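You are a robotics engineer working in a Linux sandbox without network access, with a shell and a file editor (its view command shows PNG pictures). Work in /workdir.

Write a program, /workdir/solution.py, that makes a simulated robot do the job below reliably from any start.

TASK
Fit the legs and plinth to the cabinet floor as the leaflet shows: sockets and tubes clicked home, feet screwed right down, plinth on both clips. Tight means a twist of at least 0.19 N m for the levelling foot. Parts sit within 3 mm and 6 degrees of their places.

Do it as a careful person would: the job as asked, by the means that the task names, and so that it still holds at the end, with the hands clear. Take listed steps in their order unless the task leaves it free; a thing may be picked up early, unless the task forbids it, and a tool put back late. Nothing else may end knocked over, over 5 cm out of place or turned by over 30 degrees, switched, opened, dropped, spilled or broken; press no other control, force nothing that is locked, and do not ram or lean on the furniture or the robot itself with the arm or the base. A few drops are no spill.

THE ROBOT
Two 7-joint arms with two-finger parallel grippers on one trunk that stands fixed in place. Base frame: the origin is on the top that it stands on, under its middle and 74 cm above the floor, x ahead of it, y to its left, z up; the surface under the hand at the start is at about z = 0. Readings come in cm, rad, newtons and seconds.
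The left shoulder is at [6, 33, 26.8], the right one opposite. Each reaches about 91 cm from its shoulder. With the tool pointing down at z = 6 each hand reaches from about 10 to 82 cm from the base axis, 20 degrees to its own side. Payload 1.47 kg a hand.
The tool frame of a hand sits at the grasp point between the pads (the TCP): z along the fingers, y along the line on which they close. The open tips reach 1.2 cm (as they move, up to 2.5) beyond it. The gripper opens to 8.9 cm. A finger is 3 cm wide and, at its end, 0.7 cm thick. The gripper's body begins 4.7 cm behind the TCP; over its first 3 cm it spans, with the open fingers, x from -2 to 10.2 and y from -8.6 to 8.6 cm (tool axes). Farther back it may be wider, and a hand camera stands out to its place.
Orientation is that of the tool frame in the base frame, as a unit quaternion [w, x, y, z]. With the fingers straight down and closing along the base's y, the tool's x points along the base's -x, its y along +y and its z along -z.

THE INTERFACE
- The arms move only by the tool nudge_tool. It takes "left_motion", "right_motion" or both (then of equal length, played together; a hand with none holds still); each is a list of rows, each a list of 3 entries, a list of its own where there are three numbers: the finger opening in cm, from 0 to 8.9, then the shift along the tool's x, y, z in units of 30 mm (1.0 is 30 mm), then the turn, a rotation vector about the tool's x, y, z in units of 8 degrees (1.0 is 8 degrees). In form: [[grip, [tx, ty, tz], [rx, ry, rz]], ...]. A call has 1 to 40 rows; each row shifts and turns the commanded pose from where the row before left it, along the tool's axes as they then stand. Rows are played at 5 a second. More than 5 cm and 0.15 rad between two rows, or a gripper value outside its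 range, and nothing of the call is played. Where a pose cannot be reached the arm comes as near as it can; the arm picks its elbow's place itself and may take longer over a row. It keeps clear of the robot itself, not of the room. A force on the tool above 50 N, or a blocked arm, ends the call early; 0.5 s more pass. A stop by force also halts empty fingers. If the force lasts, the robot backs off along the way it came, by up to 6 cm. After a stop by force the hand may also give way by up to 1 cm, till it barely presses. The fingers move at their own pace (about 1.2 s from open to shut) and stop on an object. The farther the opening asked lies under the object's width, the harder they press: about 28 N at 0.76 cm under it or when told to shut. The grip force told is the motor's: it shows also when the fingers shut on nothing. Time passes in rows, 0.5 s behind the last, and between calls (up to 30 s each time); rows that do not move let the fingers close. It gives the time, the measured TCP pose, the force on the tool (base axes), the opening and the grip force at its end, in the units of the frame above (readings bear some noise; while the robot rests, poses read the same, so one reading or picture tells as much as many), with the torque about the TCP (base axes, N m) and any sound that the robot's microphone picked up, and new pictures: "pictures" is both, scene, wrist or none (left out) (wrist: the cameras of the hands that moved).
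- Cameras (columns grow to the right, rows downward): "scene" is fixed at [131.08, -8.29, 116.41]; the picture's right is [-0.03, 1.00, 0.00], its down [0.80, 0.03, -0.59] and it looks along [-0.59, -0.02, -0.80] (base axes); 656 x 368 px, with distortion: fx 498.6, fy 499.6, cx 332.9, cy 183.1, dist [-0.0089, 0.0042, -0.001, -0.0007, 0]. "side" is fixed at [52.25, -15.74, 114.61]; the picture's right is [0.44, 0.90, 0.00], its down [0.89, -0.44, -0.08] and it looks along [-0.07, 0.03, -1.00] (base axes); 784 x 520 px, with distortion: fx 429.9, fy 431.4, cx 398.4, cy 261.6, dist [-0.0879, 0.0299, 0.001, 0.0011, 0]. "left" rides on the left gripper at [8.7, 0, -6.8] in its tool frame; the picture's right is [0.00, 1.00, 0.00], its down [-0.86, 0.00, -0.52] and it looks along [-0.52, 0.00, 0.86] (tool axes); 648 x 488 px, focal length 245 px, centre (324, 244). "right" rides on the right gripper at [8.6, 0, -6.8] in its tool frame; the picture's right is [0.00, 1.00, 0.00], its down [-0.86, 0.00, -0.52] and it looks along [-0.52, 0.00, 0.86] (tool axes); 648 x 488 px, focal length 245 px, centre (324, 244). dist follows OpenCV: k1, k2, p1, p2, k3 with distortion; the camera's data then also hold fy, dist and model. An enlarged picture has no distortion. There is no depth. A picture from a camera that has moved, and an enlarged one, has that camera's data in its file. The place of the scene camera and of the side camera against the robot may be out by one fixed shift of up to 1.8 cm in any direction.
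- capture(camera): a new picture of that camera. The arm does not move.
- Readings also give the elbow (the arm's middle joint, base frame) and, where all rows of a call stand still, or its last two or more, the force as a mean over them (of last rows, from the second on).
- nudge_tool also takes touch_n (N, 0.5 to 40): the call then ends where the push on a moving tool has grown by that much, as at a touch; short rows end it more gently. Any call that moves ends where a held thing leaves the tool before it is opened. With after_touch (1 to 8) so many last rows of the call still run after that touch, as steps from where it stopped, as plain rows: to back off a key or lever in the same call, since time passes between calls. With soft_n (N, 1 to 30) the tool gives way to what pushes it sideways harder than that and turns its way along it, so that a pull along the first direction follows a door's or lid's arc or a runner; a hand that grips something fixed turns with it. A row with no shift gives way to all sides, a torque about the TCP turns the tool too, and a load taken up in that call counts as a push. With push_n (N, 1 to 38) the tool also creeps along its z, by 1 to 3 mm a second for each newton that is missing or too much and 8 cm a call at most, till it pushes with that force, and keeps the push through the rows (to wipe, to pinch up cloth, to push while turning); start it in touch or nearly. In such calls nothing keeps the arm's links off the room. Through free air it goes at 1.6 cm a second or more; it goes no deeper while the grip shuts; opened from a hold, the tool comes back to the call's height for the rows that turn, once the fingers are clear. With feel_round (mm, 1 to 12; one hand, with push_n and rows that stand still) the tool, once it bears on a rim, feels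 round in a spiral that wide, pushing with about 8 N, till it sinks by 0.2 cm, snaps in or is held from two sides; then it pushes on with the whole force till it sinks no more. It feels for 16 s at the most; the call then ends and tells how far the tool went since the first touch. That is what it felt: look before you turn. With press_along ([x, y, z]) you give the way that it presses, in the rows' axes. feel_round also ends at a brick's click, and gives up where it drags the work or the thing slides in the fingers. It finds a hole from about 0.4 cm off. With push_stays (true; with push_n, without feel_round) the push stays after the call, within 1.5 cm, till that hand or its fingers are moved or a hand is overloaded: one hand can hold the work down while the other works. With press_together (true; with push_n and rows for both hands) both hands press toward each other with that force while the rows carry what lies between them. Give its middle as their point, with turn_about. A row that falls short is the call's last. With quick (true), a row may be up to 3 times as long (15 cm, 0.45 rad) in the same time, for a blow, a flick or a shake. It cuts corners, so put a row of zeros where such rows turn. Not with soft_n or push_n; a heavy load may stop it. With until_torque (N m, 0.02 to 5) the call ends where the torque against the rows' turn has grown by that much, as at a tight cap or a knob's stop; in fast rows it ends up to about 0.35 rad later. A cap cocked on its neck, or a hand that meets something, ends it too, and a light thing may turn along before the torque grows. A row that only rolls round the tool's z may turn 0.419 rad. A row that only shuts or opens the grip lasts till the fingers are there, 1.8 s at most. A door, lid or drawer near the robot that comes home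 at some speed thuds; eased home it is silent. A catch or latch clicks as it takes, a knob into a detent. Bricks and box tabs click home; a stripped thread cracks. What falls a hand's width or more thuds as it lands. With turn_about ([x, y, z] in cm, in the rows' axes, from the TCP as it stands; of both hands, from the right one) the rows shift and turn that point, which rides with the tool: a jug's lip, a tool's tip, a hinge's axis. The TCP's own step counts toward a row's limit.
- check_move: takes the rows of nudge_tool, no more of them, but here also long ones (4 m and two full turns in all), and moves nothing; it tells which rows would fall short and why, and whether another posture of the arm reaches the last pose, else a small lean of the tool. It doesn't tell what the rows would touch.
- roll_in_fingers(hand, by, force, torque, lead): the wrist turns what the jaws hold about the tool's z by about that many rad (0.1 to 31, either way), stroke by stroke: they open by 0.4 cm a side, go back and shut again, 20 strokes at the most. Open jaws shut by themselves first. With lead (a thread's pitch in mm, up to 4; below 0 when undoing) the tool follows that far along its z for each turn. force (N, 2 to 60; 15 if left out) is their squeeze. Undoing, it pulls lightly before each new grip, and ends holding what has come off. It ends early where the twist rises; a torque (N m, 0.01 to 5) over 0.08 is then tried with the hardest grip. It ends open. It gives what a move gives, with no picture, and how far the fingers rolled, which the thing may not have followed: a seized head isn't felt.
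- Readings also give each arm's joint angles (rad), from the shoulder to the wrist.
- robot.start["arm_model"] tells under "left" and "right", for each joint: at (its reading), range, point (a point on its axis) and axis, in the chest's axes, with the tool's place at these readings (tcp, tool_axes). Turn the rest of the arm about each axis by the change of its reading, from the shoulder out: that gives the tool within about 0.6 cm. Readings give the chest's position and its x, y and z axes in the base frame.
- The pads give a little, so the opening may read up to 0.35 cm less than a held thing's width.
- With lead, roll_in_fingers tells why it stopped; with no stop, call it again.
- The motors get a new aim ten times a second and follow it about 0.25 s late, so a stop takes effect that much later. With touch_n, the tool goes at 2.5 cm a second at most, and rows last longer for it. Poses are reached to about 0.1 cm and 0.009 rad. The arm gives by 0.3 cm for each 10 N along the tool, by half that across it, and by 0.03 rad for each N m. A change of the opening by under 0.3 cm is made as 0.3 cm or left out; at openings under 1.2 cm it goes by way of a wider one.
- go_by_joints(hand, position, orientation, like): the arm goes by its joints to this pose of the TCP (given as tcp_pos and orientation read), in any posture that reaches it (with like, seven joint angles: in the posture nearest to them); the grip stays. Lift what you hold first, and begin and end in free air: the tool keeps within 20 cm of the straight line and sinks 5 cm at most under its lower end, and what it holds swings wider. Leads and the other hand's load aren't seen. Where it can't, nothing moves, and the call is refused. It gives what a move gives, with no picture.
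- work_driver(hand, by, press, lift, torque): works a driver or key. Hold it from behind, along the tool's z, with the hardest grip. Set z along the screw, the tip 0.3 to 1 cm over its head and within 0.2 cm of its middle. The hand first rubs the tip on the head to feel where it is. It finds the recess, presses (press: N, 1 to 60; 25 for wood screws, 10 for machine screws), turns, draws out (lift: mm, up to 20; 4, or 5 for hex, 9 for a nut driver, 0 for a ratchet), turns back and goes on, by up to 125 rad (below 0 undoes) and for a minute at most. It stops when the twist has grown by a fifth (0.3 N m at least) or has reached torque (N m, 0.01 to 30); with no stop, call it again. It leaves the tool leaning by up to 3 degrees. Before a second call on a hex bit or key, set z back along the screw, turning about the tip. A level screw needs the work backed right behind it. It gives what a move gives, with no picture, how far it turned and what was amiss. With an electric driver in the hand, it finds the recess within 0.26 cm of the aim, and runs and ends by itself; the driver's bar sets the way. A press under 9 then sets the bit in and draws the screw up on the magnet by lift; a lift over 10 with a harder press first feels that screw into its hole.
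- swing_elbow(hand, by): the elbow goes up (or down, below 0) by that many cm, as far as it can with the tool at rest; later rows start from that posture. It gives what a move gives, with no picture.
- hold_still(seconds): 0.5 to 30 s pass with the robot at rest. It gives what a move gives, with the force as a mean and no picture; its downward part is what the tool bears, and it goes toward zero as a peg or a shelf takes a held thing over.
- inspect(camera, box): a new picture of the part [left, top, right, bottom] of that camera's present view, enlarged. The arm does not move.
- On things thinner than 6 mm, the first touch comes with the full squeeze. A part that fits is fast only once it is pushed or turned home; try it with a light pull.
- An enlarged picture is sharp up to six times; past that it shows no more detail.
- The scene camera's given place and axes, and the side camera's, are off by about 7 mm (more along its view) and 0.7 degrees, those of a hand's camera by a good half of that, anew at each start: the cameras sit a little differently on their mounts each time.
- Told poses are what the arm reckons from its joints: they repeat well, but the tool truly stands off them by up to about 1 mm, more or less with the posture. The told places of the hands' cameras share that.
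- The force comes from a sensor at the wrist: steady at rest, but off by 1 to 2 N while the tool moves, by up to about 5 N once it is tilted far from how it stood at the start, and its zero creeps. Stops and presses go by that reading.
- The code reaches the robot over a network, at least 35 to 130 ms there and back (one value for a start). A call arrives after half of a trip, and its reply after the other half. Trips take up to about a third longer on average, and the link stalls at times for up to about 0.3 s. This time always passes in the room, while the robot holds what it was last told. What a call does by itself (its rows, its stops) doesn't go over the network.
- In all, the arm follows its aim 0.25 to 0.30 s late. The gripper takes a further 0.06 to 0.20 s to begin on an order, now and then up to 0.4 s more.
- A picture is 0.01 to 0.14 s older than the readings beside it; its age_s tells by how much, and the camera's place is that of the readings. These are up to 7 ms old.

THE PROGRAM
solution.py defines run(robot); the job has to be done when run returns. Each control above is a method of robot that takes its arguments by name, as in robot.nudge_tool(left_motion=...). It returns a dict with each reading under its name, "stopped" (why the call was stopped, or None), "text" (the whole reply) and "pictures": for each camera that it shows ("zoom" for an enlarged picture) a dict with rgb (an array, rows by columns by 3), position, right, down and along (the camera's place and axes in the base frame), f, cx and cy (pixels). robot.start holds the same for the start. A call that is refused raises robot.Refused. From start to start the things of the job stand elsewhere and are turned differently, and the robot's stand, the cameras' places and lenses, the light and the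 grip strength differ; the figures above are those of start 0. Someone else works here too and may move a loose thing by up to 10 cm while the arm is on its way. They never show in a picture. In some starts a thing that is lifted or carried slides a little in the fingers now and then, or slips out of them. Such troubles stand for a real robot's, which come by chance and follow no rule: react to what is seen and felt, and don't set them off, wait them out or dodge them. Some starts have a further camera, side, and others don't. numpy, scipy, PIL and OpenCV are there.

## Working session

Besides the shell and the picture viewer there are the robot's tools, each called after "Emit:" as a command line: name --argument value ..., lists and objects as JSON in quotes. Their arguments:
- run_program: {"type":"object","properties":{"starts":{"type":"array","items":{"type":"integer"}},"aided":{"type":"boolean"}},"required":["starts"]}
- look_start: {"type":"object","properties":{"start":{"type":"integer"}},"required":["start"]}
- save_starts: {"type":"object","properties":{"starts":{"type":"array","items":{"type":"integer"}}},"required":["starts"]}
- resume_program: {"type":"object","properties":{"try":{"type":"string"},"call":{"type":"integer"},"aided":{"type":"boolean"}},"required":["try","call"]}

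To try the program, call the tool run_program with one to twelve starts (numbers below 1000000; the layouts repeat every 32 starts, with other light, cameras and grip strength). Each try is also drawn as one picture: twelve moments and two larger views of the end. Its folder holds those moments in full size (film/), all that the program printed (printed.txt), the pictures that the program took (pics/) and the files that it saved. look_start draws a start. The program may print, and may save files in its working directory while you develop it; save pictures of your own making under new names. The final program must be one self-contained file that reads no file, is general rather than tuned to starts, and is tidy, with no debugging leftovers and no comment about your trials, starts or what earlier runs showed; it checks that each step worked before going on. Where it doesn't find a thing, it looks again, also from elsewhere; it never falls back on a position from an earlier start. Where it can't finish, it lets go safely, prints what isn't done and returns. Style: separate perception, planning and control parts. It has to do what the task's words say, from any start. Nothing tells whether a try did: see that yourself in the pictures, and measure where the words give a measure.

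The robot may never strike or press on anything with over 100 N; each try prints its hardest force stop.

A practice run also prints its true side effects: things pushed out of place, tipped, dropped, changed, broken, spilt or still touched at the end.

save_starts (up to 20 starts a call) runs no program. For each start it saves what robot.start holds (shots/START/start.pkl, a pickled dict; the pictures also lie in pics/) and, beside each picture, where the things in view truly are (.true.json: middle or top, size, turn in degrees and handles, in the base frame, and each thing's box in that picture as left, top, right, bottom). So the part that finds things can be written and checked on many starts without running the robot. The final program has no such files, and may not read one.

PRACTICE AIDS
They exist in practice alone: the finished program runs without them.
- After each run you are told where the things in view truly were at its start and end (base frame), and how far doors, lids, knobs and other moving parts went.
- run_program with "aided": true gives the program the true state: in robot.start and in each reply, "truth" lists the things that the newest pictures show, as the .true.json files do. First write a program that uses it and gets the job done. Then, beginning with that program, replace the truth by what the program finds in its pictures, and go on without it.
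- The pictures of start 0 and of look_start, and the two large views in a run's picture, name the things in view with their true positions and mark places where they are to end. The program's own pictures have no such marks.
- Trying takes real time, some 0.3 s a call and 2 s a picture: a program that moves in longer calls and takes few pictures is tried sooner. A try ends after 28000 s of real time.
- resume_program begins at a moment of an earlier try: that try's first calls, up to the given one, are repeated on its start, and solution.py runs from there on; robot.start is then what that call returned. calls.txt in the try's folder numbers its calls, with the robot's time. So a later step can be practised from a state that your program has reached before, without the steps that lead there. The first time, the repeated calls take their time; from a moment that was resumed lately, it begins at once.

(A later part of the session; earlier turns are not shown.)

```bash
cd /workdir && cat src/p4b.py
```

```text
class Fitter:
    """Does the job step by step, and keeps track of where the things are."""

    def __init__(self, robot):
        readings = dict(robot.start)
        DBG.prepare(robot, readings)  #DBG
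        self.arms = {hand: Arm(robot, hand, readings) for hand in HANDS}
        self.things = [Thing(shape, pose()) for shape in (MAST, BEHIND, UNSEEN)]
        self.things += [Thing(COLUMN, pose(arm.kinematics.shoulder * (1, 1, 0))) for arm in self.arms.values()]
        self.panels = {}        # the panel's pose as each arm reckons it
        self.missing = [SOCKET, TUBE, FOOT] * 4 + [CLIP] * 2
        self.placed = {}        # (shape, station) -> the thing that was put there
        self.doubted = []       # things that may not be where they were last seen
        self.studied = []       # tubes whose ends have been told apart
        self.active = self.arms["right"]    # the arm that last took something
        self.to_do = [(shape, station) for shape in SEATS for station in range({CLIP: 2, PLINTH: 1}.get(shape, 4))]

    # ---- getting about

    def other(self, arm):
        return next(other for other in self.arms.values() if other is not arm)

    def without(self, *things):
        return [thing for thing in self.things if thing not in things]

    def of(self, *shapes):
        return [thing for thing in self.things if thing.shape in shapes]

    def loose(self, shapes=SEATS):
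        return [thing for thing in self.without(*self.placed.values()) if thing.shape in shapes]

    def space(self, arm, *ignored):
        """The arm's room once the other arm is parked."""
        other = self.other(arm)
        return Space(arm.kinematics, self.without(arm.load, *ignored), other.body(other.parked), arm.barred)

    def travel(self, arm, joints):
        other = self.other(arm)
        space = Space(arm.kinematics, self.without(arm.load), other.body(other.joints))
        route = space.route(arm.joints, joints, arm.outline())
        try:
            if route is None:
                raise Refusal(f"the {arm.hand} arm has no clear way")
            for posture in route:
                arm.swing(posture)
        except Refusal:
            arm.barred.append(joints)
            DBG.say(" BARRED", route is None, arm.joints.round(3).tolist(), joints.round(3).tolist(), arm.gap)  #DBG
            raise

    def park(self, arm):
        if not arm.is_at(PARKING[arm.hand], 1.0):
            self.travel(arm, arm.parked)

    def go_to(self, arm, tool):
        joints, reachable = arm.kinematics.solve(tool[None], spare=0.02)
        if not reachable[0]:
            raise Setback(f"the {arm.hand} arm cannot reach its goal")
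        self.travel(arm, joints[0])

    def go_over(self, arm, thing, gap, height):
        """Bring the hand upright over a thing's axis, its fingertips `height` above the thing's top."""
        arm.set_gap(gap)
        top = thing.pose @ pose((2 * thing.shape.centre[2] + tip_reach(gap) + height) * Z)
        tools = top @ turn(Z, rad(np.arange(0, 360, 15))) @ DOWN
        number, joints = nearest_posture(self.space(arm), arm.joints, tools, hand_balls(gap))
        self.travel(arm, joints)
        return tools[number]

    # ---- finding things

    def tour(self, arm, target, count, span=42.0, aside=0, details=(None,)):
        """Views of a target from several sides: at each, one enlarged round each set of points in `details`."""
        postures = viewpoints(self.space(arm), arm.camera.told, arm.joints, target, count, span, aside)
        views, other = [], self.other(arm)
        if postures:
            self.park(other)
        for joints in postures:
            with suppress(Refusal):
                self.travel(arm, joints)
                arm.set_gap(FULL_OPEN)
                views += [arm.look(other, points) for points in details]
        return views

    def find_panel(self):
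        """A first, rough pose of the panel, which may be out by half a turn."""
        arm, other = self.arms["right"], self.arms["left"]
        for each in (arm, other):
            each.move(raised(each.tool, max(33 - each.tool[2, 3], 0)), step=3.0)
        self.park(other)
        for x, y, z, yaw in ((45, -5, 40, 50), (45, -5, 33, 140), (40, 15, 36, 180), (48, -28, 36, 180)):
            self.go_to(arm, pose([x, y, z]) @ turn(Z, rad(yaw)) @ DOWN @ turn(Y, rad(18)))
            if match := match_holes(arm.look(other)):
                return match[0]
        raise Setback("the cabinet floor was not found")

    def survey(self):
        """Calibrate both cameras on the panel's holes, then find everything on the table."""
        panel, views = self.find_panel(), {}
        for hand, zones in (("right", ((-25, 22, 3), (-33, -3, 5))), ("left", ((32, 3, 4),))):
            arm, holes = self.arms[hand], apply(panel, HOLES)
            views[hand] = self.tour(arm, holes.mean(axis=0), 4, aside=20, details=(None, holes))
            panel = calibrate(arm.camera, views[hand], heading(panel))
            if not self.panels:
                panel = face_plinth_side(panel, views[hand])
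                self.things += [Thing(PANEL, panel), Thing(BEYOND, panel)]
            for x, y, count in zones:
                views[hand] += self.tour(arm, apply(panel, [x, y, PANEL_TOP]), count)
            self.panels[hand] = calibrate(arm.camera, views[hand], heading(panel))
        self.find_fixtures([view for view in views["right"] + views["left"] if view.is_wide])

    def find_fixtures(self, views):
        """Find the leaflet and the plinth, looking from more places until both are seen, then the parts."""
        panel, arm = self.panels["right"], self.arms["right"]
        unseen = self.of(UNSEEN)
        for shape, floors in ((LEAFLET, [0.0]), (PLINTH, [])):
            for x, y in ((-20, 30), (-38, 0), (5, 30), (None, None)):
                found = Survey(views, panel, *BENCH).find([shape], self.without(*unseen), floors)
                if found or x is None:
                    break
                views += self.tour(arm, apply(panel, [x, y, 0]), 3, span=46.0)
            if not found:
                raise Setback(f"the {shape.name} was not found")
            self.things += found
        self.things = self.without(*unseen) + [Thing(RACK, raised(found[0].pose, -RACK_FLOOR))]
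        self.note_parts(Survey(views, panel, *BENCH), [0.0])

    def note_parts(self, survey, floors):
        survey.allow_for(self.of(MAST, COLUMN, LEAFLET, PLINTH))
        for thing in survey.find(self.missing, self.things, floors):
            self.things.append(thing)
            self.missing.remove(thing.shape)
        DBG.world(self)  #DBG

    def best_placed(self, spot):
        """The arm that can best look round this spot."""
        return min(self.arms.values(), key=lambda arm: abs(np.linalg.norm((spot - arm.kinematics.shoulder)[:2]) - 38))

    def search(self, middle, shapes=SMALL, radius=18.0):
        """Look round a place, and find anew all the loose parts of these shapes that are there."""
        arm = self.best_placed(middle)
        views = self.tour(arm, middle * (1, 1, 0), 5, span=32.0)
        if len(views) < 4:
            views += self.tour(self.other(arm), middle * (1, 1, 0), 4)
        for thing in self.loose(shapes):
            if np.abs(thing.centre - middle)[:2].max() < radius:
                self.forget(thing)
        reach = np.full(2, radius + 8)
        self.note_parts(Survey(views, pose(middle * (1, 1, 0)), -reach, reach), [0.0, PANEL_TOP])

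    def forget(self, thing):
        self.things.remove(thing)
        self.missing.append(thing.shape)

    def search_widely(self, shape):
        for x, y in ((-30, -3), (28, -3), (-25, 20), (0, 0), (25, 20), (-48, 5), (0, 25)):
            if not self.loose([shape]):
                self.search(apply(self.panels["right"], [x, y, 0]))
        if not self.loose([shape]):
            raise Setback(f"no loose {shape.name} was found")

    def study_tubes(self):
        """Look closely at the loose tubes to learn which end of each is the tapered one."""
        while tubes := [tube for tube in self.loose([TUBE]) if tube not in self.studied]:
            tubes = [tube for tube in tubes if np.linalg.norm(tube.centre - tubes[0].centre) < 24]
            middle, outlines = np.mean([t.centre for t in tubes], axis=0), [apply(t.pose, TUBE.vertices) for t in tubes]
            views = self.tour(self.best_placed(middle), middle, 3, span=28.0, details=outlines)
            for n, tube in enumerate(tubes):
                ways, shares = tell_ends(tube, views[n::len(tubes)], self.without(tube))
                DBG.say(" ends", tube.centre.round(), shares.round(2).tolist())  #DBG
                if len(shares) < 2 or shares.mean(axis=0).max() < 0.55:
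                    self.doubted = [tube]
                    raise Setback("a tube is not where it was")
                standing = lean(tube.pose) < 0.5
                tube.pose = ways[np.argmax(shares.sum(axis=0) + (0.2 * standing, 0))]
                self.studied.append(tube)

    # ---- moving parts

    def place_of(self, shape, station, hand, height):
        if shape is PLINTH:
            a, b = (apply(self.placed[CLIP, n].pose, PIN_OUT * Y) for n in range(2))
            between = pose([*(a + b)[:2] / 2, height]) @ turn(Z, np.arctan2(a[1] - b[1], a[0] - b[0]))
            return between @ pose(EYE_OUT * Y)
        return self.panels[hand] @ pose([*STATIONS[station], height])

    def spaces(self, thing):
        """Each arm's room for handling this thing, the arm that is already at work first."""
        return {arm.hand: self.space(arm, thing) for arm in (self.active, self.other(self.active))}

    def seize(self, thing, transfer):
        """Look at the thing from just above it, then close the fingers on it."""
        arm = self.active = self.arms[transfer.hand]
        DBG.say("take", thing.shape.name, thing.centre.round(1), transfer.hand, transfer.dbg, np.degrees([tilt(thing.pose @ transfer.grasp), tilt(transfer.target @ transfer.grasp)]).round())  #DBG
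        self.park(self.other(arm))
        arm.set_gap(transfer.opening)
        self.go_to(arm, backed_off(thing.pose @ transfer.grasp))
        view = arm.look(self.other(arm))
        seen, share = fit_resting(thing, [view], self.without(thing), 0.6)
        DBG.fit("pre", view, thing, seen, share, self.without(thing))  #DBG
        self.doubted = [near for near in self.loose() if np.linalg.norm(near.centre - thing.centre) < 22
                        and has_gone(near, view, self.without(near))]
        if self.doubted or share < 0.4:
            self.doubted = self.doubted or [thing]
            raise Setback(f"a {self.doubted[0].shape.name} is not where it was")
        thing.pose, tool = seen.pose, seen.pose @ transfer.grasp
        if room_to_take(self.space(arm, thing), tool[None], transfer.width)[1][0] < 0.03:
            raise Setback(f"the {thing.shape.name} has to be taken another way")
        self.doubted = [thing]
        try:
            arm.move(backed_off(tool, BACK_OFF - 0.5))
            if arm.move(tool, step=0.5, touch=6) and distance(arm.tool, tool) > 0.25:
                raise Setback(f"the fingers met something on their way to the {thing.shape.name}")
            arm.grasp(thing, inverse(transfer.grasp), transfer.width)
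        except Setback:
            arm.set_gap(transfer.opening)
            arm.move(backed_off(tool))
            raise
        return arm

    def take(self, thing, transfer):
        arm = self.seize(thing, transfer)
        arm.move(backed_off(arm.tool), step=1.2)
        return arm

    def sight(self, arm, mate):
        """See how the part sits in the fingers; gives by how much its mate is off from where it was expected."""
        part, others = arm.load, self.without(arm.load)
        shown = [part] + [mate] * bool(mate)
        view = arm.look(self.other(arm), np.vstack([apply(thing.pose, thing.shape.vertices) for thing in shown]))
        seen, share = fit_held(part, arm.tool, view, others)
        DBG.fit("held", view, part, seen, share, others, arm.tool)  #DBG
        if share > 0.35:
            part.pose, arm.held = seen.pose, inverse(arm.tool) @ seen.pose
        if mate:
            others = self.without(mate, *self.of(PANEL))
            seen, share = fit_edges(mate, [view], others, freedoms_of(mate.shape, (X, Y)), 0.25)
            DBG.fit("mate", view, mate, seen, share, others, arm.tool)  #DBG
            if share > 0.5:
                return seen.centre - mate.centre
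        return np.zeros(3)

    def hover(self, arm, targets, height, mate=None):
        """Bring the held part over one of the target poses; gives the tool pose that would put it there."""
        for _ in range(4):
            target = plan_put(self.space(arm), arm.joints, arm.held, arm.width, targets, height)
            if target is None:
                break
            with suppress(Refusal):
                self.go_to(arm, raised(target, height) @ inverse(arm.held))
                tool = pose(self.sight(arm, mate)) @ nearest_alike(arm.load, target) @ inverse(arm.held)
                if arm.is_at(raised(tool, height), 0.7):
                    return tool
        raise Setback(f"the {arm.load.shape.name} cannot be brought to its place as it is held")

    def insert(self, arm, targets, seat, mate):
        """Lower the held part into its seat; the targets are its poses where it comes to rest."""
        def height():
            return arm.load.pose[2, 3]

        entered = seat.rest + min(0.5 * (seat.mouth - seat.rest), 0.5)
        for _ in range(3):
            tool = self.hover(arm, targets, seat.stroke, mate)
            arm.settle(raised(tool, seat.mouth + 0.5 - seat.rest))
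            touched = arm.move(raised(tool, max(seat.mouth - 1.0 - seat.rest, -0.1)), step=0.15, touch=4)
            DBG.say(" enter", round(height(), 2), touched)  #DBG
            if height() > max(seat.mouth - 0.7, entered):
                arm.push(10, feel_round=4)
                tool = raised(arm.tool, seat.rest - height())
            if entered < height() < seat.mouth - 0.3:
                arm.move(tool, step=0.4, touch=10)
            DBG.say(" in", round(height(), 2), arm.readings[arm.hand + "_contact_force"])  #DBG
            if height() < entered:
                return
            arm.move(raised(arm.tool, seat.rest + seat.stroke - height()), step=1.0)
        raise Setback(f"the {arm.load.shape.name} does not go into its place")

    def let_go(self, arm):
        """Open the fingers and lift them clear of the part, and of the leg that it is on."""
        top = max(apply(thing.pose, thing.shape.vertices)[:, 2].max() for thing in self.of(*SEATS)
                  if np.linalg.norm((thing.pose - arm.load.pose)[:2, 3]) < 1.0)
        arm.release()
        lowest = carry(arm.tool, hand_balls(arm.gap))[:, 2].min()
        arm.move(backed_off(arm.tool, np.clip(top + 1.5 - lowest, 2.0, 11.0)))

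    def set_down(self, arm, targets):
        tool = self.hover(arm, targets, BACK_OFF)
        arm.move(raised(tool, 0.6), step=0.5, touch=4)
        arm.move(raised(tool, -0.1), step=0.15, touch=3)
        self.let_go(arm)

    def put_aside(self, arm):
        """Set down what the arm holds: the plinth in its rack, a small part wherever there is room."""
        part = arm.load
        if part.shape is PLINTH:
            return self.set_down(arm, raised(self.of(RACK)[0].pose, RACK_FLOOR)[None])
        spots = free_spots(self.panels["right"], self.without(part), part.centre)
        for rest, spot in itertools.product(part.shape.rests, spots):
            targets = resting_poses(part.shape, rest, spot).reshape(-1, 4, 4)
            if plan_put(self.space(arm), arm.joints, arm.held, arm.width, targets, BACK_OFF) is not None:
                return self.set_down(arm, targets)
        raise Setback(f"there is no place to set the {part.shape.name} down")

    def stage(self, thing, serves):
        """Move a thing into the open, to a pose that `serves`; tells whether there was a way."""
        spots = free_spots(self.panels["right"], self.without(thing), thing.centre)
        if transfer := plan_staging(self.spaces(thing), thing, spots, serves):
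            self.set_down(self.take(thing, transfer), look_alikes(thing.shape, transfer.target))
            self.doubted = []
        return transfer is not None

    def make_way(self, parts, targets, stroke):
        """Set one of the parts down where it can be taken to a target or, failing that, what is in their way."""
        def nearness(thing):
            return min(np.linalg.norm(thing.centre - part.centre) for part in parts)

        for part in parts:
            spaces = self.spaces(part)
            if part.shape in SMALL and self.stage(part, lambda there: plan_transfer(spaces, there, targets, stroke)):
                return
        for thing in sorted(self.loose(SMALL), key=nearness):
            if nearness(thing) < 14 and self.stage(thing, lambda there: lean(there.pose) < lean(thing.pose) + 0.1):
                return
        self.doubted = parts[:1]
        raise Setback(f"no {parts[0].shape.name} can be taken where it lies")

    def choose(self, shape, station):
        """A loose part for this station and the transfer that brings it there; parts are restaged if need be."""
        seat = SEATS[shape]
        targets = look_alikes(shape, self.place_of(shape, station, "right", seat.rest))
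        self.search_widely(shape)
        if shape is TUBE:
            self.study_tubes()
        for thing in self.loose(SMALL):
            if overlap(thing, Thing(shape, targets[0])) > -1.0:
                self.stage(thing, lambda there: overlap(there, Thing(shape, targets[0])) < -1.5)
        for _ in range(4):
            plans = [(thing, transfer) for thing in self.loose([shape])
                     if (transfer := plan_transfer(self.spaces(thing), thing, targets, seat.stroke))]
            if plans:
                return max(plans, key=lambda plan: plan[1].merit + 0.03 * (plan[1].hand == self.active.hand))
            self.make_way(self.loose([shape]), targets, seat.stroke)
        raise Setback(f"no way was found to bring a {shape.name} to its place")

    def bring(self, shape, station):
        """Fetch a part and put it loosely into its place."""
        seat = SEATS[shape]
        thing, transfer = self.choose(shape, station)
        arm = self.take(thing, transfer)
        arm.clicks = 0
        for (kind, number), fitted in self.placed.items():
            fitted.pose[:2, 3] = self.place_of(kind, number, arm.hand, 0)[:2, 3]
        place = self.place_of(shape, station, arm.hand, seat.rest)
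        mate = {SOCKET: Thing(HOLE_GROUP, raised(place, PANEL_TOP - seat.rest)), PLINTH: None,
                TUBE: self.placed.get((SOCKET, station))}.get(shape, self.placed.get((TUBE, station)))
        self.insert(arm, look_alikes(shape, place, 5), seat, mate)
        self.placed[shape, station], self.doubted = thing, []
        self.let_go(arm)
        thing.pose = place

    # ---- fastening

    def reject(self, thing, complaint):
        """A part does not sit as it should: count it as loose again, and as one to be looked for."""
        step = next(step for step, part in self.placed.items() if part is thing)
        del self.placed[step]
        if step not in self.to_do:
            self.to_do.insert(0, step)
        self.doubted = [thing]
        raise Setback(f"the {thing.shape.name} {complaint}")

    def click_home(self, arm, thing):
        """Press on a socket's or tube's rim with the fingertips until it snaps in."""
        wall = thing.shape.pieces[0]
        tool = self.go_over(arm, thing, round(wall.half[0] + wall.bore - 0.8, 1), 1.0)
        on_rim = arm.move(raised(tool, -1.6), step=0.3, touch=4) and arm.is_at(raised(tool, -1.0), 0.6)
        z0 = arm.tool[2, 3]  #DBG
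        for force in (30, 38):
            if on_rim and not arm.clicks:
                arm.push(force, soft_n=2)
                DBG.say(" press", force, arm.clicks, round(z0 - tool[2, 3], 2), round(arm.tool[2, 3] - tool[2, 3], 2))  #DBG
        if on_rim and not arm.clicks:
            arm.move(raised(arm.tool, -0.25), step=0.04, touch=6)
        arm.move(raised(tool, 2.0))
        if not arm.clicks:
            self.reject(thing, "did not click")

    def screw_down(self, arm, foot):
        """Run the foot down its thread in long strokes, then tighten it."""
        width, seat = 2 * FOOT.pieces[0].half[0], SEATS[FOOT]
        tool = self.go_over(arm, foot, width + 1.0, 1.0)
        arm.move(raised(tool, -2.4), step=0.5, touch=6)
        to_turn = 2 * np.pi * ((foot.pose[2, 3] - seat.home) / THREAD_PITCH - 0.45)
        while to_turn > 0.1:
            way = arm.kinematics.signs[6]
            arm.set_gap(width + 1.0)
            arm.roll(-2.7 - way * arm.joints[6])
            arm.settle(pose([*tool[:2, 3], arm.tool[2, 3]]) @ turn(Z, heading(arm.tool) + np.pi) @ DOWN)
            arm.set_gap(width - 1.0)
            stopped = arm.roll(min(to_turn, 5.4), push_n=4, until_torque=0.2)["stopped"]
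            DBG.say(" stroke", (arm.tool - tool)[:3, 3].round(2), arm.joints[6], arm.readings[arm.hand + "_torque"], arm.readings[arm.hand + "_contact_force"], stopped)  #DBG
            to_turn = 0 if stopped else to_turn - 5.4
        foot.pose[2, 3] = seat.home
        arm.set_gap(width + 1.0)
        arm.roll(-1.5 - arm.kinematics.signs[6] * arm.joints[6])
        reply = arm.call("roll_in_fingers", hand=arm.hand, by=25, force=20, torque=TIGHT, lead=10 * THREAD_PITCH)
        DBG.say(" roll", (arm.tool - tool)[:3, 3].round(2), reply["stopped"], reply["text"][-45:])  #DBG
        arm.asked_gap = float(width + 1.2)
        arm.move(raised(arm.tool, 5.0))
        if "torque asked" not in (reply["stopped"] or ""):
            raise Setback("the foot did not come tight")

    def measure(self, arm, things):
        """Look closely at parts in their seats and note just where they sit; tells whether all were seen."""
        outlines, shares = [apply(thing.pose, thing.shape.vertices) for thing in things], []
        views = self.tour(arm, np.mean([thing.centre for thing in things], axis=0), 3, span=28.0, details=outlines)
        for n, thing in enumerate(things):
            turns = (0, 12, -12, 25, -25, 40, -40) if thing.shape is CLIP else (0,)
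            fits = [fit_resting(Thing(thing.shape, guess), views[n::len(things)], self.without(thing), 0.6)
                    for guess in thing.pose @ turn(Z, rad(turns))]
            seen, share = max(fits, key=lambda fit: fit[1])
            for view in views[n::len(things)]: DBG.fit("meas", view, thing, seen, share, self.without(thing), self.panels[arm.hand], view is not views[n])  #DBG
            shares.append(share * (distance(seen.pose, thing.pose) < 0.5))
            if shares[-1] > 0.45:
                thing.pose = seen.pose
        return min(shares) > 0.45

    def aim_clip(self, station):
        """Turn a clip by its pin until that points straight at the plinth's side."""
        def askew():
            return rotation_between(clip.pose, goal)[2]

        arm, clip = self.arms["right"], self.placed[CLIP, station]
        goal = self.place_of(CLIP, station, arm.hand, SEATS[CLIP].home)
        for allowed in rad([1.5, 2.0, 4.5]):
            if not (self.measure(arm, [clip]) or self.measure(self.other(arm), [clip])):
                self.reject(clip, "is not on its tube")
            if abs(askew()) < allowed:
                return
            if transfer := plan_transfer(self.spaces(clip), clip, goal[None], BACK_OFF, BY_THE_PIN):
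                with suppress(Refusal):
                    self.seize(clip, transfer).settle(clip.pose @ turn(Z, askew()) @ transfer.grasp)
                    self.let_go(self.active)
                    clip.pose = goal.copy()
        raise Setback("a clip's pin does not point at the plinth's side")

    def check_seated(self, arm, thing):
        """Look whether a part stands where it was fastened."""
        view = arm.look(self.other(arm), apply(thing.pose, thing.shape.vertices))
        seen, share = fit_resting(thing, [view], self.without(thing), 0.6)
        DBG.fit("seat", view, thing, seen, share, self.without(thing))  #DBG
        if not (share > 0.5 and distance(seen.pose, thing.pose) < 0.4 or self.measure(arm, [thing])):
            self.reject(thing, "is not in its place")

    def check_plinth(self, arm, plinth):
        """Look whether both pins stand in the plinth's eyes."""
        clips = [self.placed[CLIP, n] for n in range(2)]
        self.measure(arm, [plinth, *clips])
        pins = np.array([apply(clip.pose, PIN_OUT * Y) for clip in clips])
        eyes = apply(plinth.pose, grid(STATIONS[:2, 0], [-EYE_OUT], [0]))
        DBG.say(" pin-eye", (pins - eyes).round(2).tolist())  #DBG
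        if np.abs(pins - eyes)[:, :2].max() > 0.6:
            self.reject(plinth, "is not on both pins")

    def fit(self, shape, station):
        """One step of the leaflet: bring a part, fasten it and check it."""
        if (shape, station) not in self.placed:
            for number in range(2 * (shape is PLINTH)):
                self.aim_clip(number)
            self.bring(shape, station)
        arm, thing = self.active, self.placed[shape, station]
        if shape in (SOCKET, TUBE) and not arm.clicks:
            self.click_home(arm, thing)
        elif shape is FOOT:
            self.screw_down(arm, thing)
        thing.pose[2, 3] = SEATS[shape].home
        if shape is CLIP:
            self.aim_clip(station)
        elif shape is PLINTH:
            self.check_plinth(arm, thing)
        else:
            self.check_seated(arm, thing)

    # ---- the whole job

    def look_in_seat(self, shape, station):
        """A part that is found nowhere else may have fallen into its place."""
        seat = SEATS[shape]
        thing = Thing(shape, self.place_of(shape, station, self.active.hand, seat.rest if shape is FOOT else seat.home))
        if self.measure(self.active, [thing]):
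            self.things.append(thing)
            self.missing.remove(shape)
            self.placed[shape, station] = thing

    def recover(self, shape, station):
        """After a setback: put down what is held, and look again for what may have moved."""
        if self.active.load in self.placed.values():
            self.let_go(self.active)
        elif self.active.load:
            self.put_aside(self.active)
        while self.doubted:
            thing = self.doubted.pop()
            if thing in self.loose(SMALL):
                self.forget(thing)
                self.search(thing.centre)
            elif thing in self.loose():
                self.search(thing.centre, SEATS)
        if shape in self.missing and (shape, station) not in self.placed:
            self.look_in_seat(shape, station)

    def next_step(self):
        """The next step in the leaflet's order; stations far from the parts come first."""
        shape = self.to_do[0][0]
        parts = [thing.pose for thing in self.loose([shape])]
        return max((step for step in self.to_do if step[0] is shape),
                   key=lambda step: sum(distance(self.place_of(*step, "right", 0), part) for part in parts))

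    def work(self):
        DBG.resume(self)  #DBG
        self.survey()
        while self.to_do:
            DBG.checkpoint(self)  #DBG
            step = self.next_step()
            for attempts_left in range(7, -1, -1):
                try:
                    self.recover(*step)
                    self.fit(*step)
                    break
                except Setback as setback:
                    if not attempts_left:
                        raise
                    print(f"Trying again: {setback}.")
            self.to_do.remove(step)

    def withdraw(self):
        """Set down gently whatever is still held, and take both hands away from the work."""
        for arm in (self.active, self.other(self.active)):
            with suppress(Setback):
                if arm.load:
                    arm.move(raised(arm.tool, -arm.tool[2, 3]), step=0.5, touch=4)
            with suppress(Setback):
                if arm.load:
                    self.let_go(arm)
            with suppress(Setback):
                self.park(arm)


def run(robot):
    fitter = Fitter(robot)
    try:
        fitter.work()
    except Setback as setback:
        print(f"Giving up: {setback}.")
        print("Not done:", ", ".join(f"{shape.name} {station + 1}" for shape, station in fitter.to_do))
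    finally:
        DBG.end(fitter)  #DBG
        fitter.withdraw()
```

```bash
cd /workdir && cat src/p2a.py src/p2b.py src/p2c.py
```

```text
# ======================================================================================
# Perception
# ======================================================================================

@dataclass
class Camera:
    """What has been learnt about a hand's camera."""
    told: np.ndarray                                                # its told pose in the tool frame
    error: np.ndarray = field(default_factory=pose)                 # from the told pose to the true one
    white: np.ndarray = field(default_factory=lambda: np.full(3, 210.0))


class View:
    """A picture from a hand's camera, with the place it was taken from."""

    def __init__(self, picture, camera, gap, arms):
        self.rgb, self.focal = picture["rgb"].astype(np.float32), picture["f"]
        self.middle = np.array([picture["cx"], picture["cy"]]) - 0.5
        self.told = pose(picture["position"], np.array([picture[k] for k in ("right", "down", "along")]).T)
        self.camera, self.gap, self.arms = camera, gap, arms
        self.size = np.array(self.rgb.shape[1::-1])
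        self.is_wide = self.size[0] > 2 * self.focal

    @property
    def pose(self):
        return self.told @ self.camera.error

    def project(self, points):
        """Pixels and depths of points."""
        local = apply(inverse(self.pose), points)
        depth = np.maximum(local[..., 2], 0.5)
        return local[..., :2] / depth[..., None] * self.focal + self.middle, depth

    def on_level(self, pixels, height):
        """The points at the given height that these pixels show."""
        T = self.pose
        rays = np.c_[(pixels - self.middle) / self.focal, np.ones(len(pixels))] @ T[:3, :3].T
        return T[:3, 3] + rays * (height - T[2, 3]) / np.minimum(rays[:, 2:], -1e-3)

    def colour_at(self, points):
        colours = sample(self.rgb, self.project(points)[0][None], np.nan)[0]
        return np.nanmedian(colours, axis=0) if np.isfinite(colours).any() else np.full(3, np.nan)

    @cached_property
    def features(self):
        """Brightness, greenness and blueness, the last two freed of shade and colour cast."""
        rgb = cv2.GaussianBlur(self.rgb, (0, 0), 0.7) / self.camera.white
        red, green, blue = np.moveaxis(np.log(cv2.GaussianBlur(rgb, (0, 0), 0.6) + 0.04), -1, 0)
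        return np.dstack([rgb.mean(axis=2), green - (red + blue) / 2, blue - red]).astype(np.float32)

    @cached_property
    def likeness(self):
        """For each colour of thing, how much each pixel looks like it, from 0 to 1."""
        light, green, blue = np.moveaxis(self.features, -1, 0)
        thing = ramp(green, 0.14, 0.07)
        return {"any": thing, "dark": thing * ramp(light, 0.48, 0.38), "white": thing * ramp(light, 0.72, 0.9),
                "grey": thing * ramp(light, 0.25, 0.38) * ramp(blue, -0.12, -0.04)}

    @cached_property
    def open_sight(self):
        """1 at the pixels that the robot itself does not cover."""
        sight = np.ones(self.rgb.shape[:2], np.float32)
        tool = self.told @ inverse(self.camera.told)
        for piece in (*finger_pieces(self.gap), PALM):
            corners = piece.vertices + 0.15 * np.sign(piece.vertices - piece.centre)
            blank_hull(sight, self.project(apply(tool, corners))[0])
        balls = np.vstack([carry(tool, knuckle_balls(self.gap)), self.arms])
        pixels, depths = self.project(balls[:, :3])
        for pixel, depth, radius in zip(pixels, depths, np.maximum(balls[:, 3], 1)):
            if depth > radius:
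                cv2.circle(sight, tuple(pixel.astype(int).tolist()), int(1.15 * self.focal * radius / depth), 0, -1)
        return sight

    def shows(self, points):
        return sample(self.open_sight, self.project(points)[0][None])[0] > 0.99

    @cached_property
    def dots(self):
        """The pixels at the middles of hole-sized dark dots on a bright ground."""
        grey = cv2.GaussianBlur(self.rgb.mean(axis=2), (0, 0), 0.7)
        width = int(4 * HOLE_RADIUS * self.focal / self.pose[2, 3]) | 1
        ground = cv2.morphologyEx(grey, cv2.MORPH_CLOSE, np.ones((width, width)))
        ink = 1 - grey / (ground + 1)
        labels, found = ndimage.label((ink > 0.22) & (ground > 0.6 * np.percentile(grey, 99)))[0], []
        for number, box in enumerate(ndimage.find_objects(labels), 1):
            rows, columns = np.nonzero(labels[box] == number)
            if len(rows) > 4:
                spots = self.on_level(np.c_[columns + box[1].start, rows + box[0].start], PANEL_TOP)
                radii = 2 * np.sqrt(np.abs(np.linalg.eigvalsh(np.cov(spots[:, :2].T))))
                if np.all(np.abs(radii / HOLE_RADIUS - 1.05) < 0.45) and radii[1] < 1.45 * radii[0]:
                    weights = np.minimum(ink[box][rows, columns], 0.4) - 0.22
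                    found.append(self.project(np.average(spots, axis=0, weights=weights))[0])
        return np.reshape(found, (-1, 2))


def sample(image, pixels, outside=0.0):
    """Interpolated values of an image at a two-dimensional array of pixels."""
    return cv2.remap(image, pixels.astype(np.float32), None, cv2.INTER_LINEAR, borderValue=(outside,) * 4)


def ramp(values, zero, one):
    return np.clip((values - zero) / (one - zero), 0, 1)


def blank_hull(image, pixels):
    cv2.fillConvexPoly(image, cv2.convexHull(np.clip(np.round(pixels), -2e4, 2e4).astype(np.int32)), 0)


def match_holes(view, about=0.0):
    """The panel's pose from its pattern of holes, with the holes seen and their pixels; or None.

    The pattern is the same after half a turn: the heading nearer to `about` is taken.
    """
    spots, holes = view.on_level(view.dots, PANEL_TOP)[:, :2] @ (1, 1j), HOLES[:, :2] @ (1, 1j)
    first, second = (n.ravel() for n in np.indices((len(spots),) * 2))
    guesses = []
    for a, b in ((0, 14), (5, 11), (2, 12), (7, 9), (0, 5), (11, 14)):
        spins = (spots[second] - spots[first]) / (holes[b] - holes[a])
        fit = (np.abs(np.abs(spins) - 1) < 0.08) & (np.cos(np.angle(spins) - about) >= 0)
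        guesses += zip(spins[fit], spots[first[fit]] - spins[fit] * holes[a])
    if not guesses:
        return None
    misses = [np.abs((spin * holes + shift)[:, None] - spots) for spin, shift in guesses]
    best = np.argmin(np.minimum(np.min(misses, axis=2), 0.6).sum(axis=1))
    (spin, shift), seen = guesses[best], misses[best].min(axis=1) < 0.6
    panel = pose([shift.real, shift.imag, 0]) @ turn(Z, np.angle(spin))
    return (panel, HOLES[seen], view.dots[misses[best].argmin(axis=1)[seen]]) if seen.sum() >= 10 else None


def calibrate(camera, views, about):
    """Find the camera's true mount and its colours from views of the panel; gives the panel's pose."""
    matches = [(view, *match) for view in views if (match := match_holes(view, about))]
    if len(matches) < 4:
        raise Setback("the holes of the cabinet floor were seen from too few sides")

    def unpack(p):
        camera.error = pose(p[:3], Rotation.from_rotvec(p[3:6]).as_matrix())
        return matches[0][1] @ pose([p[6], p[7], 0]) @ turn(Z, p[8])

    def misfit(p):
        panel = unpack(p)
        misses = [(view.on_level(pixels, PANEL_TOP) - apply(panel, holes))[:, :2].ravel() * min(view.focal / 600, 1)
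                  for view, _, holes, pixels in matches]
        return np.concatenate(misses + [0.08 * p[:3], 6 * p[3:6]])

    result = least_squares(misfit, np.zeros(9), loss="soft_l1", f_scale=0.05)
    print("cal", len(matches), np.round(result.x[:3], 3), np.degrees(result.x[3:6]).round(2), np.sqrt(np.mean(result.fun ** 2)).round(4))  #DBG
    panel = unpack(result.x)
    if np.median(np.abs(result.fun)) > 0.08:
        raise Setback("the views of the cabinet floor disagree")
    middle = apply(panel, grid(np.linspace(-6, 6, 7), np.linspace(-8, 4, 7), [PANEL_TOP]))
    whites = sorted((view.colour_at(middle) for view, *_ in matches), key=np.max)
    tone = np.mean(whites[:len(whites) // 3], axis=0)       # the brightest ones may be washed out
    camera.white = tone / tone.mean() * np.median(whites)
    return panel


def face_plinth_side(panel, views):
    """Turn the panel's pose so that y points to the plinth's side, where the margin is wider."""
    margin = grid(np.linspace(-12, 12, 25), [12.0, 12.6], [PANEL_TOP])
    flipped = panel @ pose([*2 * STATIONS.mean(axis=0), 0]) @ turn(Z, np.pi)

    def whiteness(T):
        return np.nanmedian([view.colour_at(apply(T, margin)).min() for view in views])

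    return max(panel, flipped, key=whiteness)


def hidden_by(thing, points, eye, margin):
    """Which points the thing, grown by the margin, hides from the eye."""
    rays, reach = unit(eye - points), thing.shape.reach + max(margin, 0)
    along = np.einsum("ij,ij->i", thing.centre - points, rays)
    aside = np.linalg.norm(points + along[:, None] * rays - thing.centre, axis=1)
    first, last = np.maximum(along - reach, 0.12), np.minimum(along + reach, np.linalg.norm(eye - points, axis=1))
    near = np.flatnonzero((aside < reach) & (first < last))
    steps = np.linspace(first[near], last[near], int(14 + 2 * reach)).T
    hidden = np.zeros(len(points), bool)
    if len(near):
        hidden[near] = thing.depth(points[near, None] + steps[..., None] * rays[near, None], True).min(axis=1) < margin
    return hidden


def visible_edges(thing, view, others):
    """Points on the thing's edges that the view shows, and the edges' directions."""
    eye, spacing = view.pose[:3, 3], 0.2 + thing.shape.reach / 40
    edges = [piece.edges(apply(inverse(thing.pose), eye), min(spacing, 0.3 * piece.half.max()))
             for piece in thing.shape.pieces]
    points, along = (np.vstack(column) for column in zip(*edges))
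    points, along = apply(thing.pose, points), along @ thing.pose[:3, :3].T
    seen = np.flatnonzero(view.shows(points))
    for cover, margin in [(thing, -0.02)] + [(other, 0.1) for other in others]:
        seen = seen[~hidden_by(cover, points[seen], eye, margin)]
    return points[seen], along[seen]


STEPS = 16      # samples to each side of an edge


def edge_profiles(thing, view, others, freedoms, reach):
    """For each visible edge point: the contrast across the edge within `reach`, in STEPS steps to
    each side, and by how many steps each freedom shifts the edge."""
    points, along = visible_edges(thing, view, others)
    if not len(points):
        return np.zeros((0, 2 * STEPS + 1)), np.zeros((0, len(freedoms)))
    pixels, depths = view.project(points)
    tangents = unit(view.project(points + 0.01 * along)[0] - pixels)
    normals = tangents[:, ::-1] * (1, -1)
    step = np.maximum(reach * view.focal / depths / STEPS, 0.25)[:, None]
    line = pixels[:, None] + (np.arange(-STEPS, STEPS + 1) * step)[..., None] * normals[:, None]
    across, beside = (np.maximum(step, 1) * normals)[:, None], (1.5 * np.maximum(step, 1) * tangents)[:, None]
    outer, inner = (sum(sample(view.features, line + side * across + k * beside) for k in (-1, 0, 1)) / 3
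                    for side in (1, -1))
    change = (outer - inner) * (1, 1.5, 0.7)
    change[..., 0] /= 0.25 + (outer[..., 0] + inner[..., 0]) / 2
    contrast = np.linalg.norm(change, axis=2)
    contrast *= (sample(view.open_sight, line + 3 * across) * sample(view.open_sight, line - 3 * across)) > 0.99
    moved = points + 0.01 * (freedoms[:, None, :3] + np.cross(freedoms[:, None, 3:], points - thing.centre))
    return contrast, (100 * (view.project(moved)[0] - pixels) * normals / step).sum(axis=2).T


def best_step(merit, shifts, spread, rng):
    """Search at random, ever more narrowly, for the move that puts most edges on contrast."""
    best, rows = np.zeros(shifts.shape[1]), np.arange(len(merit))
    padded = np.pad(merit, ((0, 0), (1, 1)), constant_values=np.median(merit))
    for narrowing in (1, 0.45, 0.2, 0.08):
        tries = np.vstack([best, best + narrowing * spread * rng.uniform(-1, 1, (60 * len(best), len(best)))])
        columns = np.clip(np.round(tries @ shifts.T).astype(int) + STEPS + 1, 0, 2 * STEPS + 2)
        best = tries[np.argmax(padded[rows, columns].sum(axis=1))]
    return best


def ridges(contrast):
    """Where each profile of contrast has a peak, and the peak's place to a fraction of a step."""
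    left, middle, right = contrast[:, :-2], contrast[:, 1:-1], contrast[:, 2:]
    peak = (middle > left) & (middle >= right) & (left > 0) & (right > 0) & (middle > 0.06)
    peak &= middle > 0.6 * ndimage.maximum_filter1d(contrast, STEPS // 2 + 1)[:, 1:-1]
    places = np.arange(1 - STEPS, STEPS) + (right - left) / np.maximum(4 * middle - 2 * left - 2 * right, 1e-6)
    return np.where(peak, places, 1e3)


def fit_edges(thing, views, others, freedoms, reach):
    """Move the thing by up to about `reach` so that its edges lie on those in the views.

    A freedom is a shift and a turn about the thing's middle (six numbers). Gives the moved thing
    and the share of its edges that were found.
    """
    rng, found = np.random.default_rng(0), 0.0
    for span in [reach * share for share in (1, 0.7, 0.4) if reach * share > 0.25] + [0.25, 0.2]:
        profiles = [edge_profiles(thing, view, others, freedoms, span) for view in views]
        if sum(len(contrast) for contrast, _ in profiles) < 30:
            return thing, 0.0
        contrast, shifts = (np.vstack(column) for column in zip(*profiles))
        few = slice(None, None, len(contrast) // 400 + 1)
        move = best_step(contrast[few] / (contrast[few] + 0.2), shifts[few], 0.8 * span, rng)
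        places = ridges(contrast)
        for _ in range(4):
            apart = places - (shifts @ move)[:, None]
            miss = apart[np.arange(len(apart)), np.abs(apart).argmin(axis=1)]
            weighted = shifts.T * np.exp(-(miss / 3) ** 2)
            move += np.linalg.solve(weighted @ shifts + np.eye(len(move)) * (STEPS / span) ** 2, weighted @ miss)
        twist = move @ freedoms
        spin = Rotation.from_rotvec(twist[3:]).as_matrix()
        thing = Thing(thing.shape, pose(thing.centre + twist[:3], spin) @ pose(-thing.centre) @ thing.pose)
        found = np.mean(np.abs(miss) < 4)
    return thing, found


def freedoms_of(shape, shifts, turns=()):
    """Shifts along and turns about these axes, the turns scaled to move the shape's ends by about 1 cm."""
    return np.array([np.r_[axis, 0, 0, 0] for axis in shifts] + [np.r_[0, 0, 0, axis / shape.reach] for axis in turns])


def fit_resting(thing, views, others, reach):
    """Fit a thing that can only slide and turn on its support."""
    spins_unseen = thing.shape.symmetry == 0 and abs(thing.pose[2, 2]) > 0.99
    return fit_edges(thing, views, others, freedoms_of(thing.shape, (X, Y), () if spins_unseen else (Z,)), reach)


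def fit_held(thing, tool, view, others):
    """Fit a thing that may have slid or turned between the fingers; small differences are put down to noise."""
    def best(guesses, reach):
        fits = [fit_edges(Thing(shape, guess), [view], others, freedoms, reach) for guess in guesses]
        return max(fits, key=lambda fit: fit[1])

    shape, axes, pinch = thing.shape, tool[:3, :3].T, tool @ pose(1.2 * Z)
    steady = fit_edges(thing, [view], others, freedoms_of(shape, 0.2 * axes), 0.2)[1]
    turns = [axes[1]] + [thing.pose[:3, 2]] * (shape in (SOCKET, CLIP))
    freedoms = freedoms_of(shape, axes * [[1], [0.3], [1]], turns)
    seen = best(pinch @ turn(Y, rad([0, 7, -7, 15, -15, 25, -25])) @ inverse(pinch) @ thing.pose, 1.2)[0]
    in_depth = pose(np.outer([0, -0.3, 0.3, -0.6, 0.6], unit(seen.centre - view.pose[:3, 3])))
    seen, share = best([thing.pose, *in_depth @ seen.pose], 0.4)
    moved = np.linalg.norm(apply(seen.pose, shape.vertices) - apply(thing.pose, shape.vertices), axis=1).max()
    print("   found steady %.2f free %.2f moved %.2f" % (steady, share, moved))  #DBG
    return (seen, share) if moved > 0.25 and share > steady + 0.1 else (thing, steady)


def tell_ends(tube, views, others):
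    """A tube clicks in only with its tapered end. Gives its pose as it is and end for end, and how well each fits."""
    ways = [tube.pose, tube.pose @ pose(2 * TUBE.centre) @ turn(X, np.pi)]
    return ways, np.array([[fit_resting(Thing(TUBE, way), [view], others, 0.4)[1] for way in ways] for view in views])


CELL, LAYER = 0.33, 0.5     # the grain of the survey's maps, across and upward


@lru_cache(maxsize=None)
def marks(shape, rest):
    """Points just inside and just outside a shape that lies at the origin."""
    thing, rng, off = Thing(shape, shape.lying(rest)), np.random.default_rng(0), 0.5 + shape.reach / 25
    corners = apply(thing.pose, shape.vertices)
    low, high = corners.min(axis=0) - 2 * off, corners.max(axis=0) + 2 * off
    points = rng.uniform((*low[:2], shape.band[0]), (*high[:2], min(shape.band[1], high[2] - 2 * off)), (60000, 3))
    depth = thing.depth(points, hollow=shape is CLIP)
    outside = points[(depth > off) & (depth < 2 * off)][:600]
    beside = ~hidden_by(thing, outside, 1e3 * Z, 0.3) & ~hidden_by(thing, outside, -1e3 * Z, 0.3)
    return points[(depth < -0.15) & (depth > -off)][:90], outside[beside][:90]


def has_gone(thing, view, others):
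    """Whether the view shows bare table where the thing should be."""
    points = apply(thing.pose @ inverse(thing.shape.lying(0)), marks(thing.shape, 0)[0])
    points = points[view.shows(points)]
    for other in others:
        points = points[~hidden_by(other, points, view.pose[:3, 3], 0.2)]
    return len(points) > 40 and sample(view.likeness["any"], view.project(points)[0][None]).mean() < 0.55


def overlap(a, b):
    """How deep two things reach into each other; below 0 if they are apart."""
    if np.linalg.norm(a.centre - b.centre) > a.shape.reach + b.shape.reach + 2:
        return -2.0
    return -min(p.depth(apply(q.pose, np.vstack([q.shape.skin, q.shape.centre]))).min() for p, q in ((a, b), (b, a)))


class Survey:
    """What several views together show of a rectangle of the table, given in some frame."""

    def __init__(self, views, frame, low, high):
        self.views, self.frame = views, frame @ pose([*low, 0])
        self.size = tuple((np.subtract(high, low) / CELL).astype(int).tolist())
        self.covers, self.layers = [], {}

    def allow_for(self, things):
        """Note things that hide what is behind them."""
        self.covers, self.layers = list(things), {}

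    def layer(self, colour, number):
        """A map of how well the views agree that there is something of this colour at one height."""
        if (colour, number) not in self.layers:
            height, votes, weights = number * LAYER, 0.25, 0.5
            columns, rows = np.meshgrid(*(CELL * np.arange(n, dtype=np.float32) for n in self.size), sparse=True)
            for view in self.views:
                T, eye = inverse(view.pose) @ self.frame, apply(inverse(self.frame), view.pose[:3, 3]).tolist()
                lens = np.c_[view.focal * np.eye(3, 2), [*view.middle, 1]]
                warp = lens @ np.c_[CELL * T[:3, :2], apply(T, height * Z)]
                like, weight = (cv2.warpPerspective(image, warp, self.size, flags=cv2.WARP_INVERSE_MAP | cv2.INTER_LINEAR)
                                for image in (view.likeness[colour], view.open_sight))
                for thing in self.covers:
                    corners = apply(inverse(self.frame) @ thing.pose, thing.shape.vertices)
                    if corners[:, 2].max() > height:
                        stretch = (eye[2] - height) / np.clip(eye[2] - corners[:, 2:], 2, eye[2] - height)
                        blank_hull(weight, (eye + (corners - eye) * stretch)[:, :2] / CELL)
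                far = ((columns - eye[0]) ** 2 + (rows - eye[1]) ** 2 + eye[2] ** 2) / 45 ** 2
                weight /= np.maximum(far * far, 1)
                votes, weights = votes + weight * like, weights + weight
            self.layers[colour, number] = (votes / weights) ** 3
        return self.layers[colour, number]

    def mean_at(self, colour, points, beyond):
        """A map of the mean agreement at these offsets from each cell; off the map it is `beyond`."""
        total = np.zeros(self.size[::-1], np.float32)
        for x, y, number in np.round(points / (CELL, CELL, LAYER)).astype(int):
            to, source = ((slice(max(b, 0), min(b, 0) or None), slice(max(a, 0), min(a, 0) or None))
                          for a, b in ((-x, -y), (x, y)))
            total[to] += self.layer(colour, number)[source] - beyond
        return total / len(points) + beyond

    def candidates(self, shape, rest, floor):
        """The places where the shape may lie with this lean, the likeliest first."""
        inside, outside = marks(shape, rest)
        full_turn = 2 * np.pi / (1 if rest % 180 else shape.symmetry or np.inf)
        spins = raised(turn(Z, spaced(0, full_turn, 0.8 / shape.reach + 0.02)), floor)
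        best, best_spin = np.zeros(self.size[::-1], np.float32), np.zeros(self.size[::-1], int)
        for number, spin in enumerate(spins):
            score = (self.mean_at(shape.colour, apply(spin, inside), 0)
                     - self.mean_at(shape.colour, apply(spin, outside), 1))
            best_spin[score > best] = number
            best = np.maximum(best, score)
        peaks = np.argwhere((best == ndimage.maximum_filter(best, 9)) & (best > 0.2))
        for y, x in sorted(peaks, key=lambda cell: -best[tuple(cell)]):
            yield Thing(shape, self.frame @ pose([x * CELL, y * CELL, 0]) @ spins[best_spin[y, x]] @ shape.lying(rest))

    def refine(self, thing, others):
        """Fit the thing to the nearest views; gives it and the share of its edges found."""
        middle = thing.centre[None]
        views = sorted((view for view in self.views if view.shows(middle)[0]),
                       key=lambda view: np.linalg.norm(view.pose[:3, 3] - middle)
                       + 50 * any(hidden_by(cover, middle, view.pose[:3, 3], 0)[0] for cover in self.covers))
        return fit_resting(thing, views[:6], others, 0.3 + thing.shape.reach / 14)

    def find(self, wanted, known, floors=(0.0,)):
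        """As many of the wanted shapes (a list with repeats) as the views show among the known things."""
        def is_free(thing, things):
            return all(overlap(thing, other) < 0.5 for other in things)

        guesses = []
        for shape in dict.fromkeys(wanted):
            for rest, floor in itertools.product(shape.rests, [*floors] + [RACK_FLOOR] * (shape is PLINTH)):
                free = (thing for thing in self.candidates(shape, rest, floor) if is_free(thing, known))
                guesses += itertools.islice(free, 6 + len(wanted))
        guesses += [Thing(PLINTH, thing.pose @ turn(Z, np.pi)) for thing in guesses if thing.shape is PLINTH]
        guesses, missing, found = [self.refine(thing, known) for thing in guesses], list(wanted), []
        for thing, share in sorted(guesses, key=lambda guess: -guess[1]):
            if share > 0.35 and thing.shape in missing and is_free(thing, known + found):
                thing, share = self.refine(thing, known + found)
                print("   found", thing.shape.name, thing.centre.round(1), round(np.degrees(lean(thing.pose))), round(share, 2)) if share < 0.7 else 0  #DBG
                if share > 0.5:
                    found.append(thing)
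                    missing.remove(thing.shape)
        return found
```

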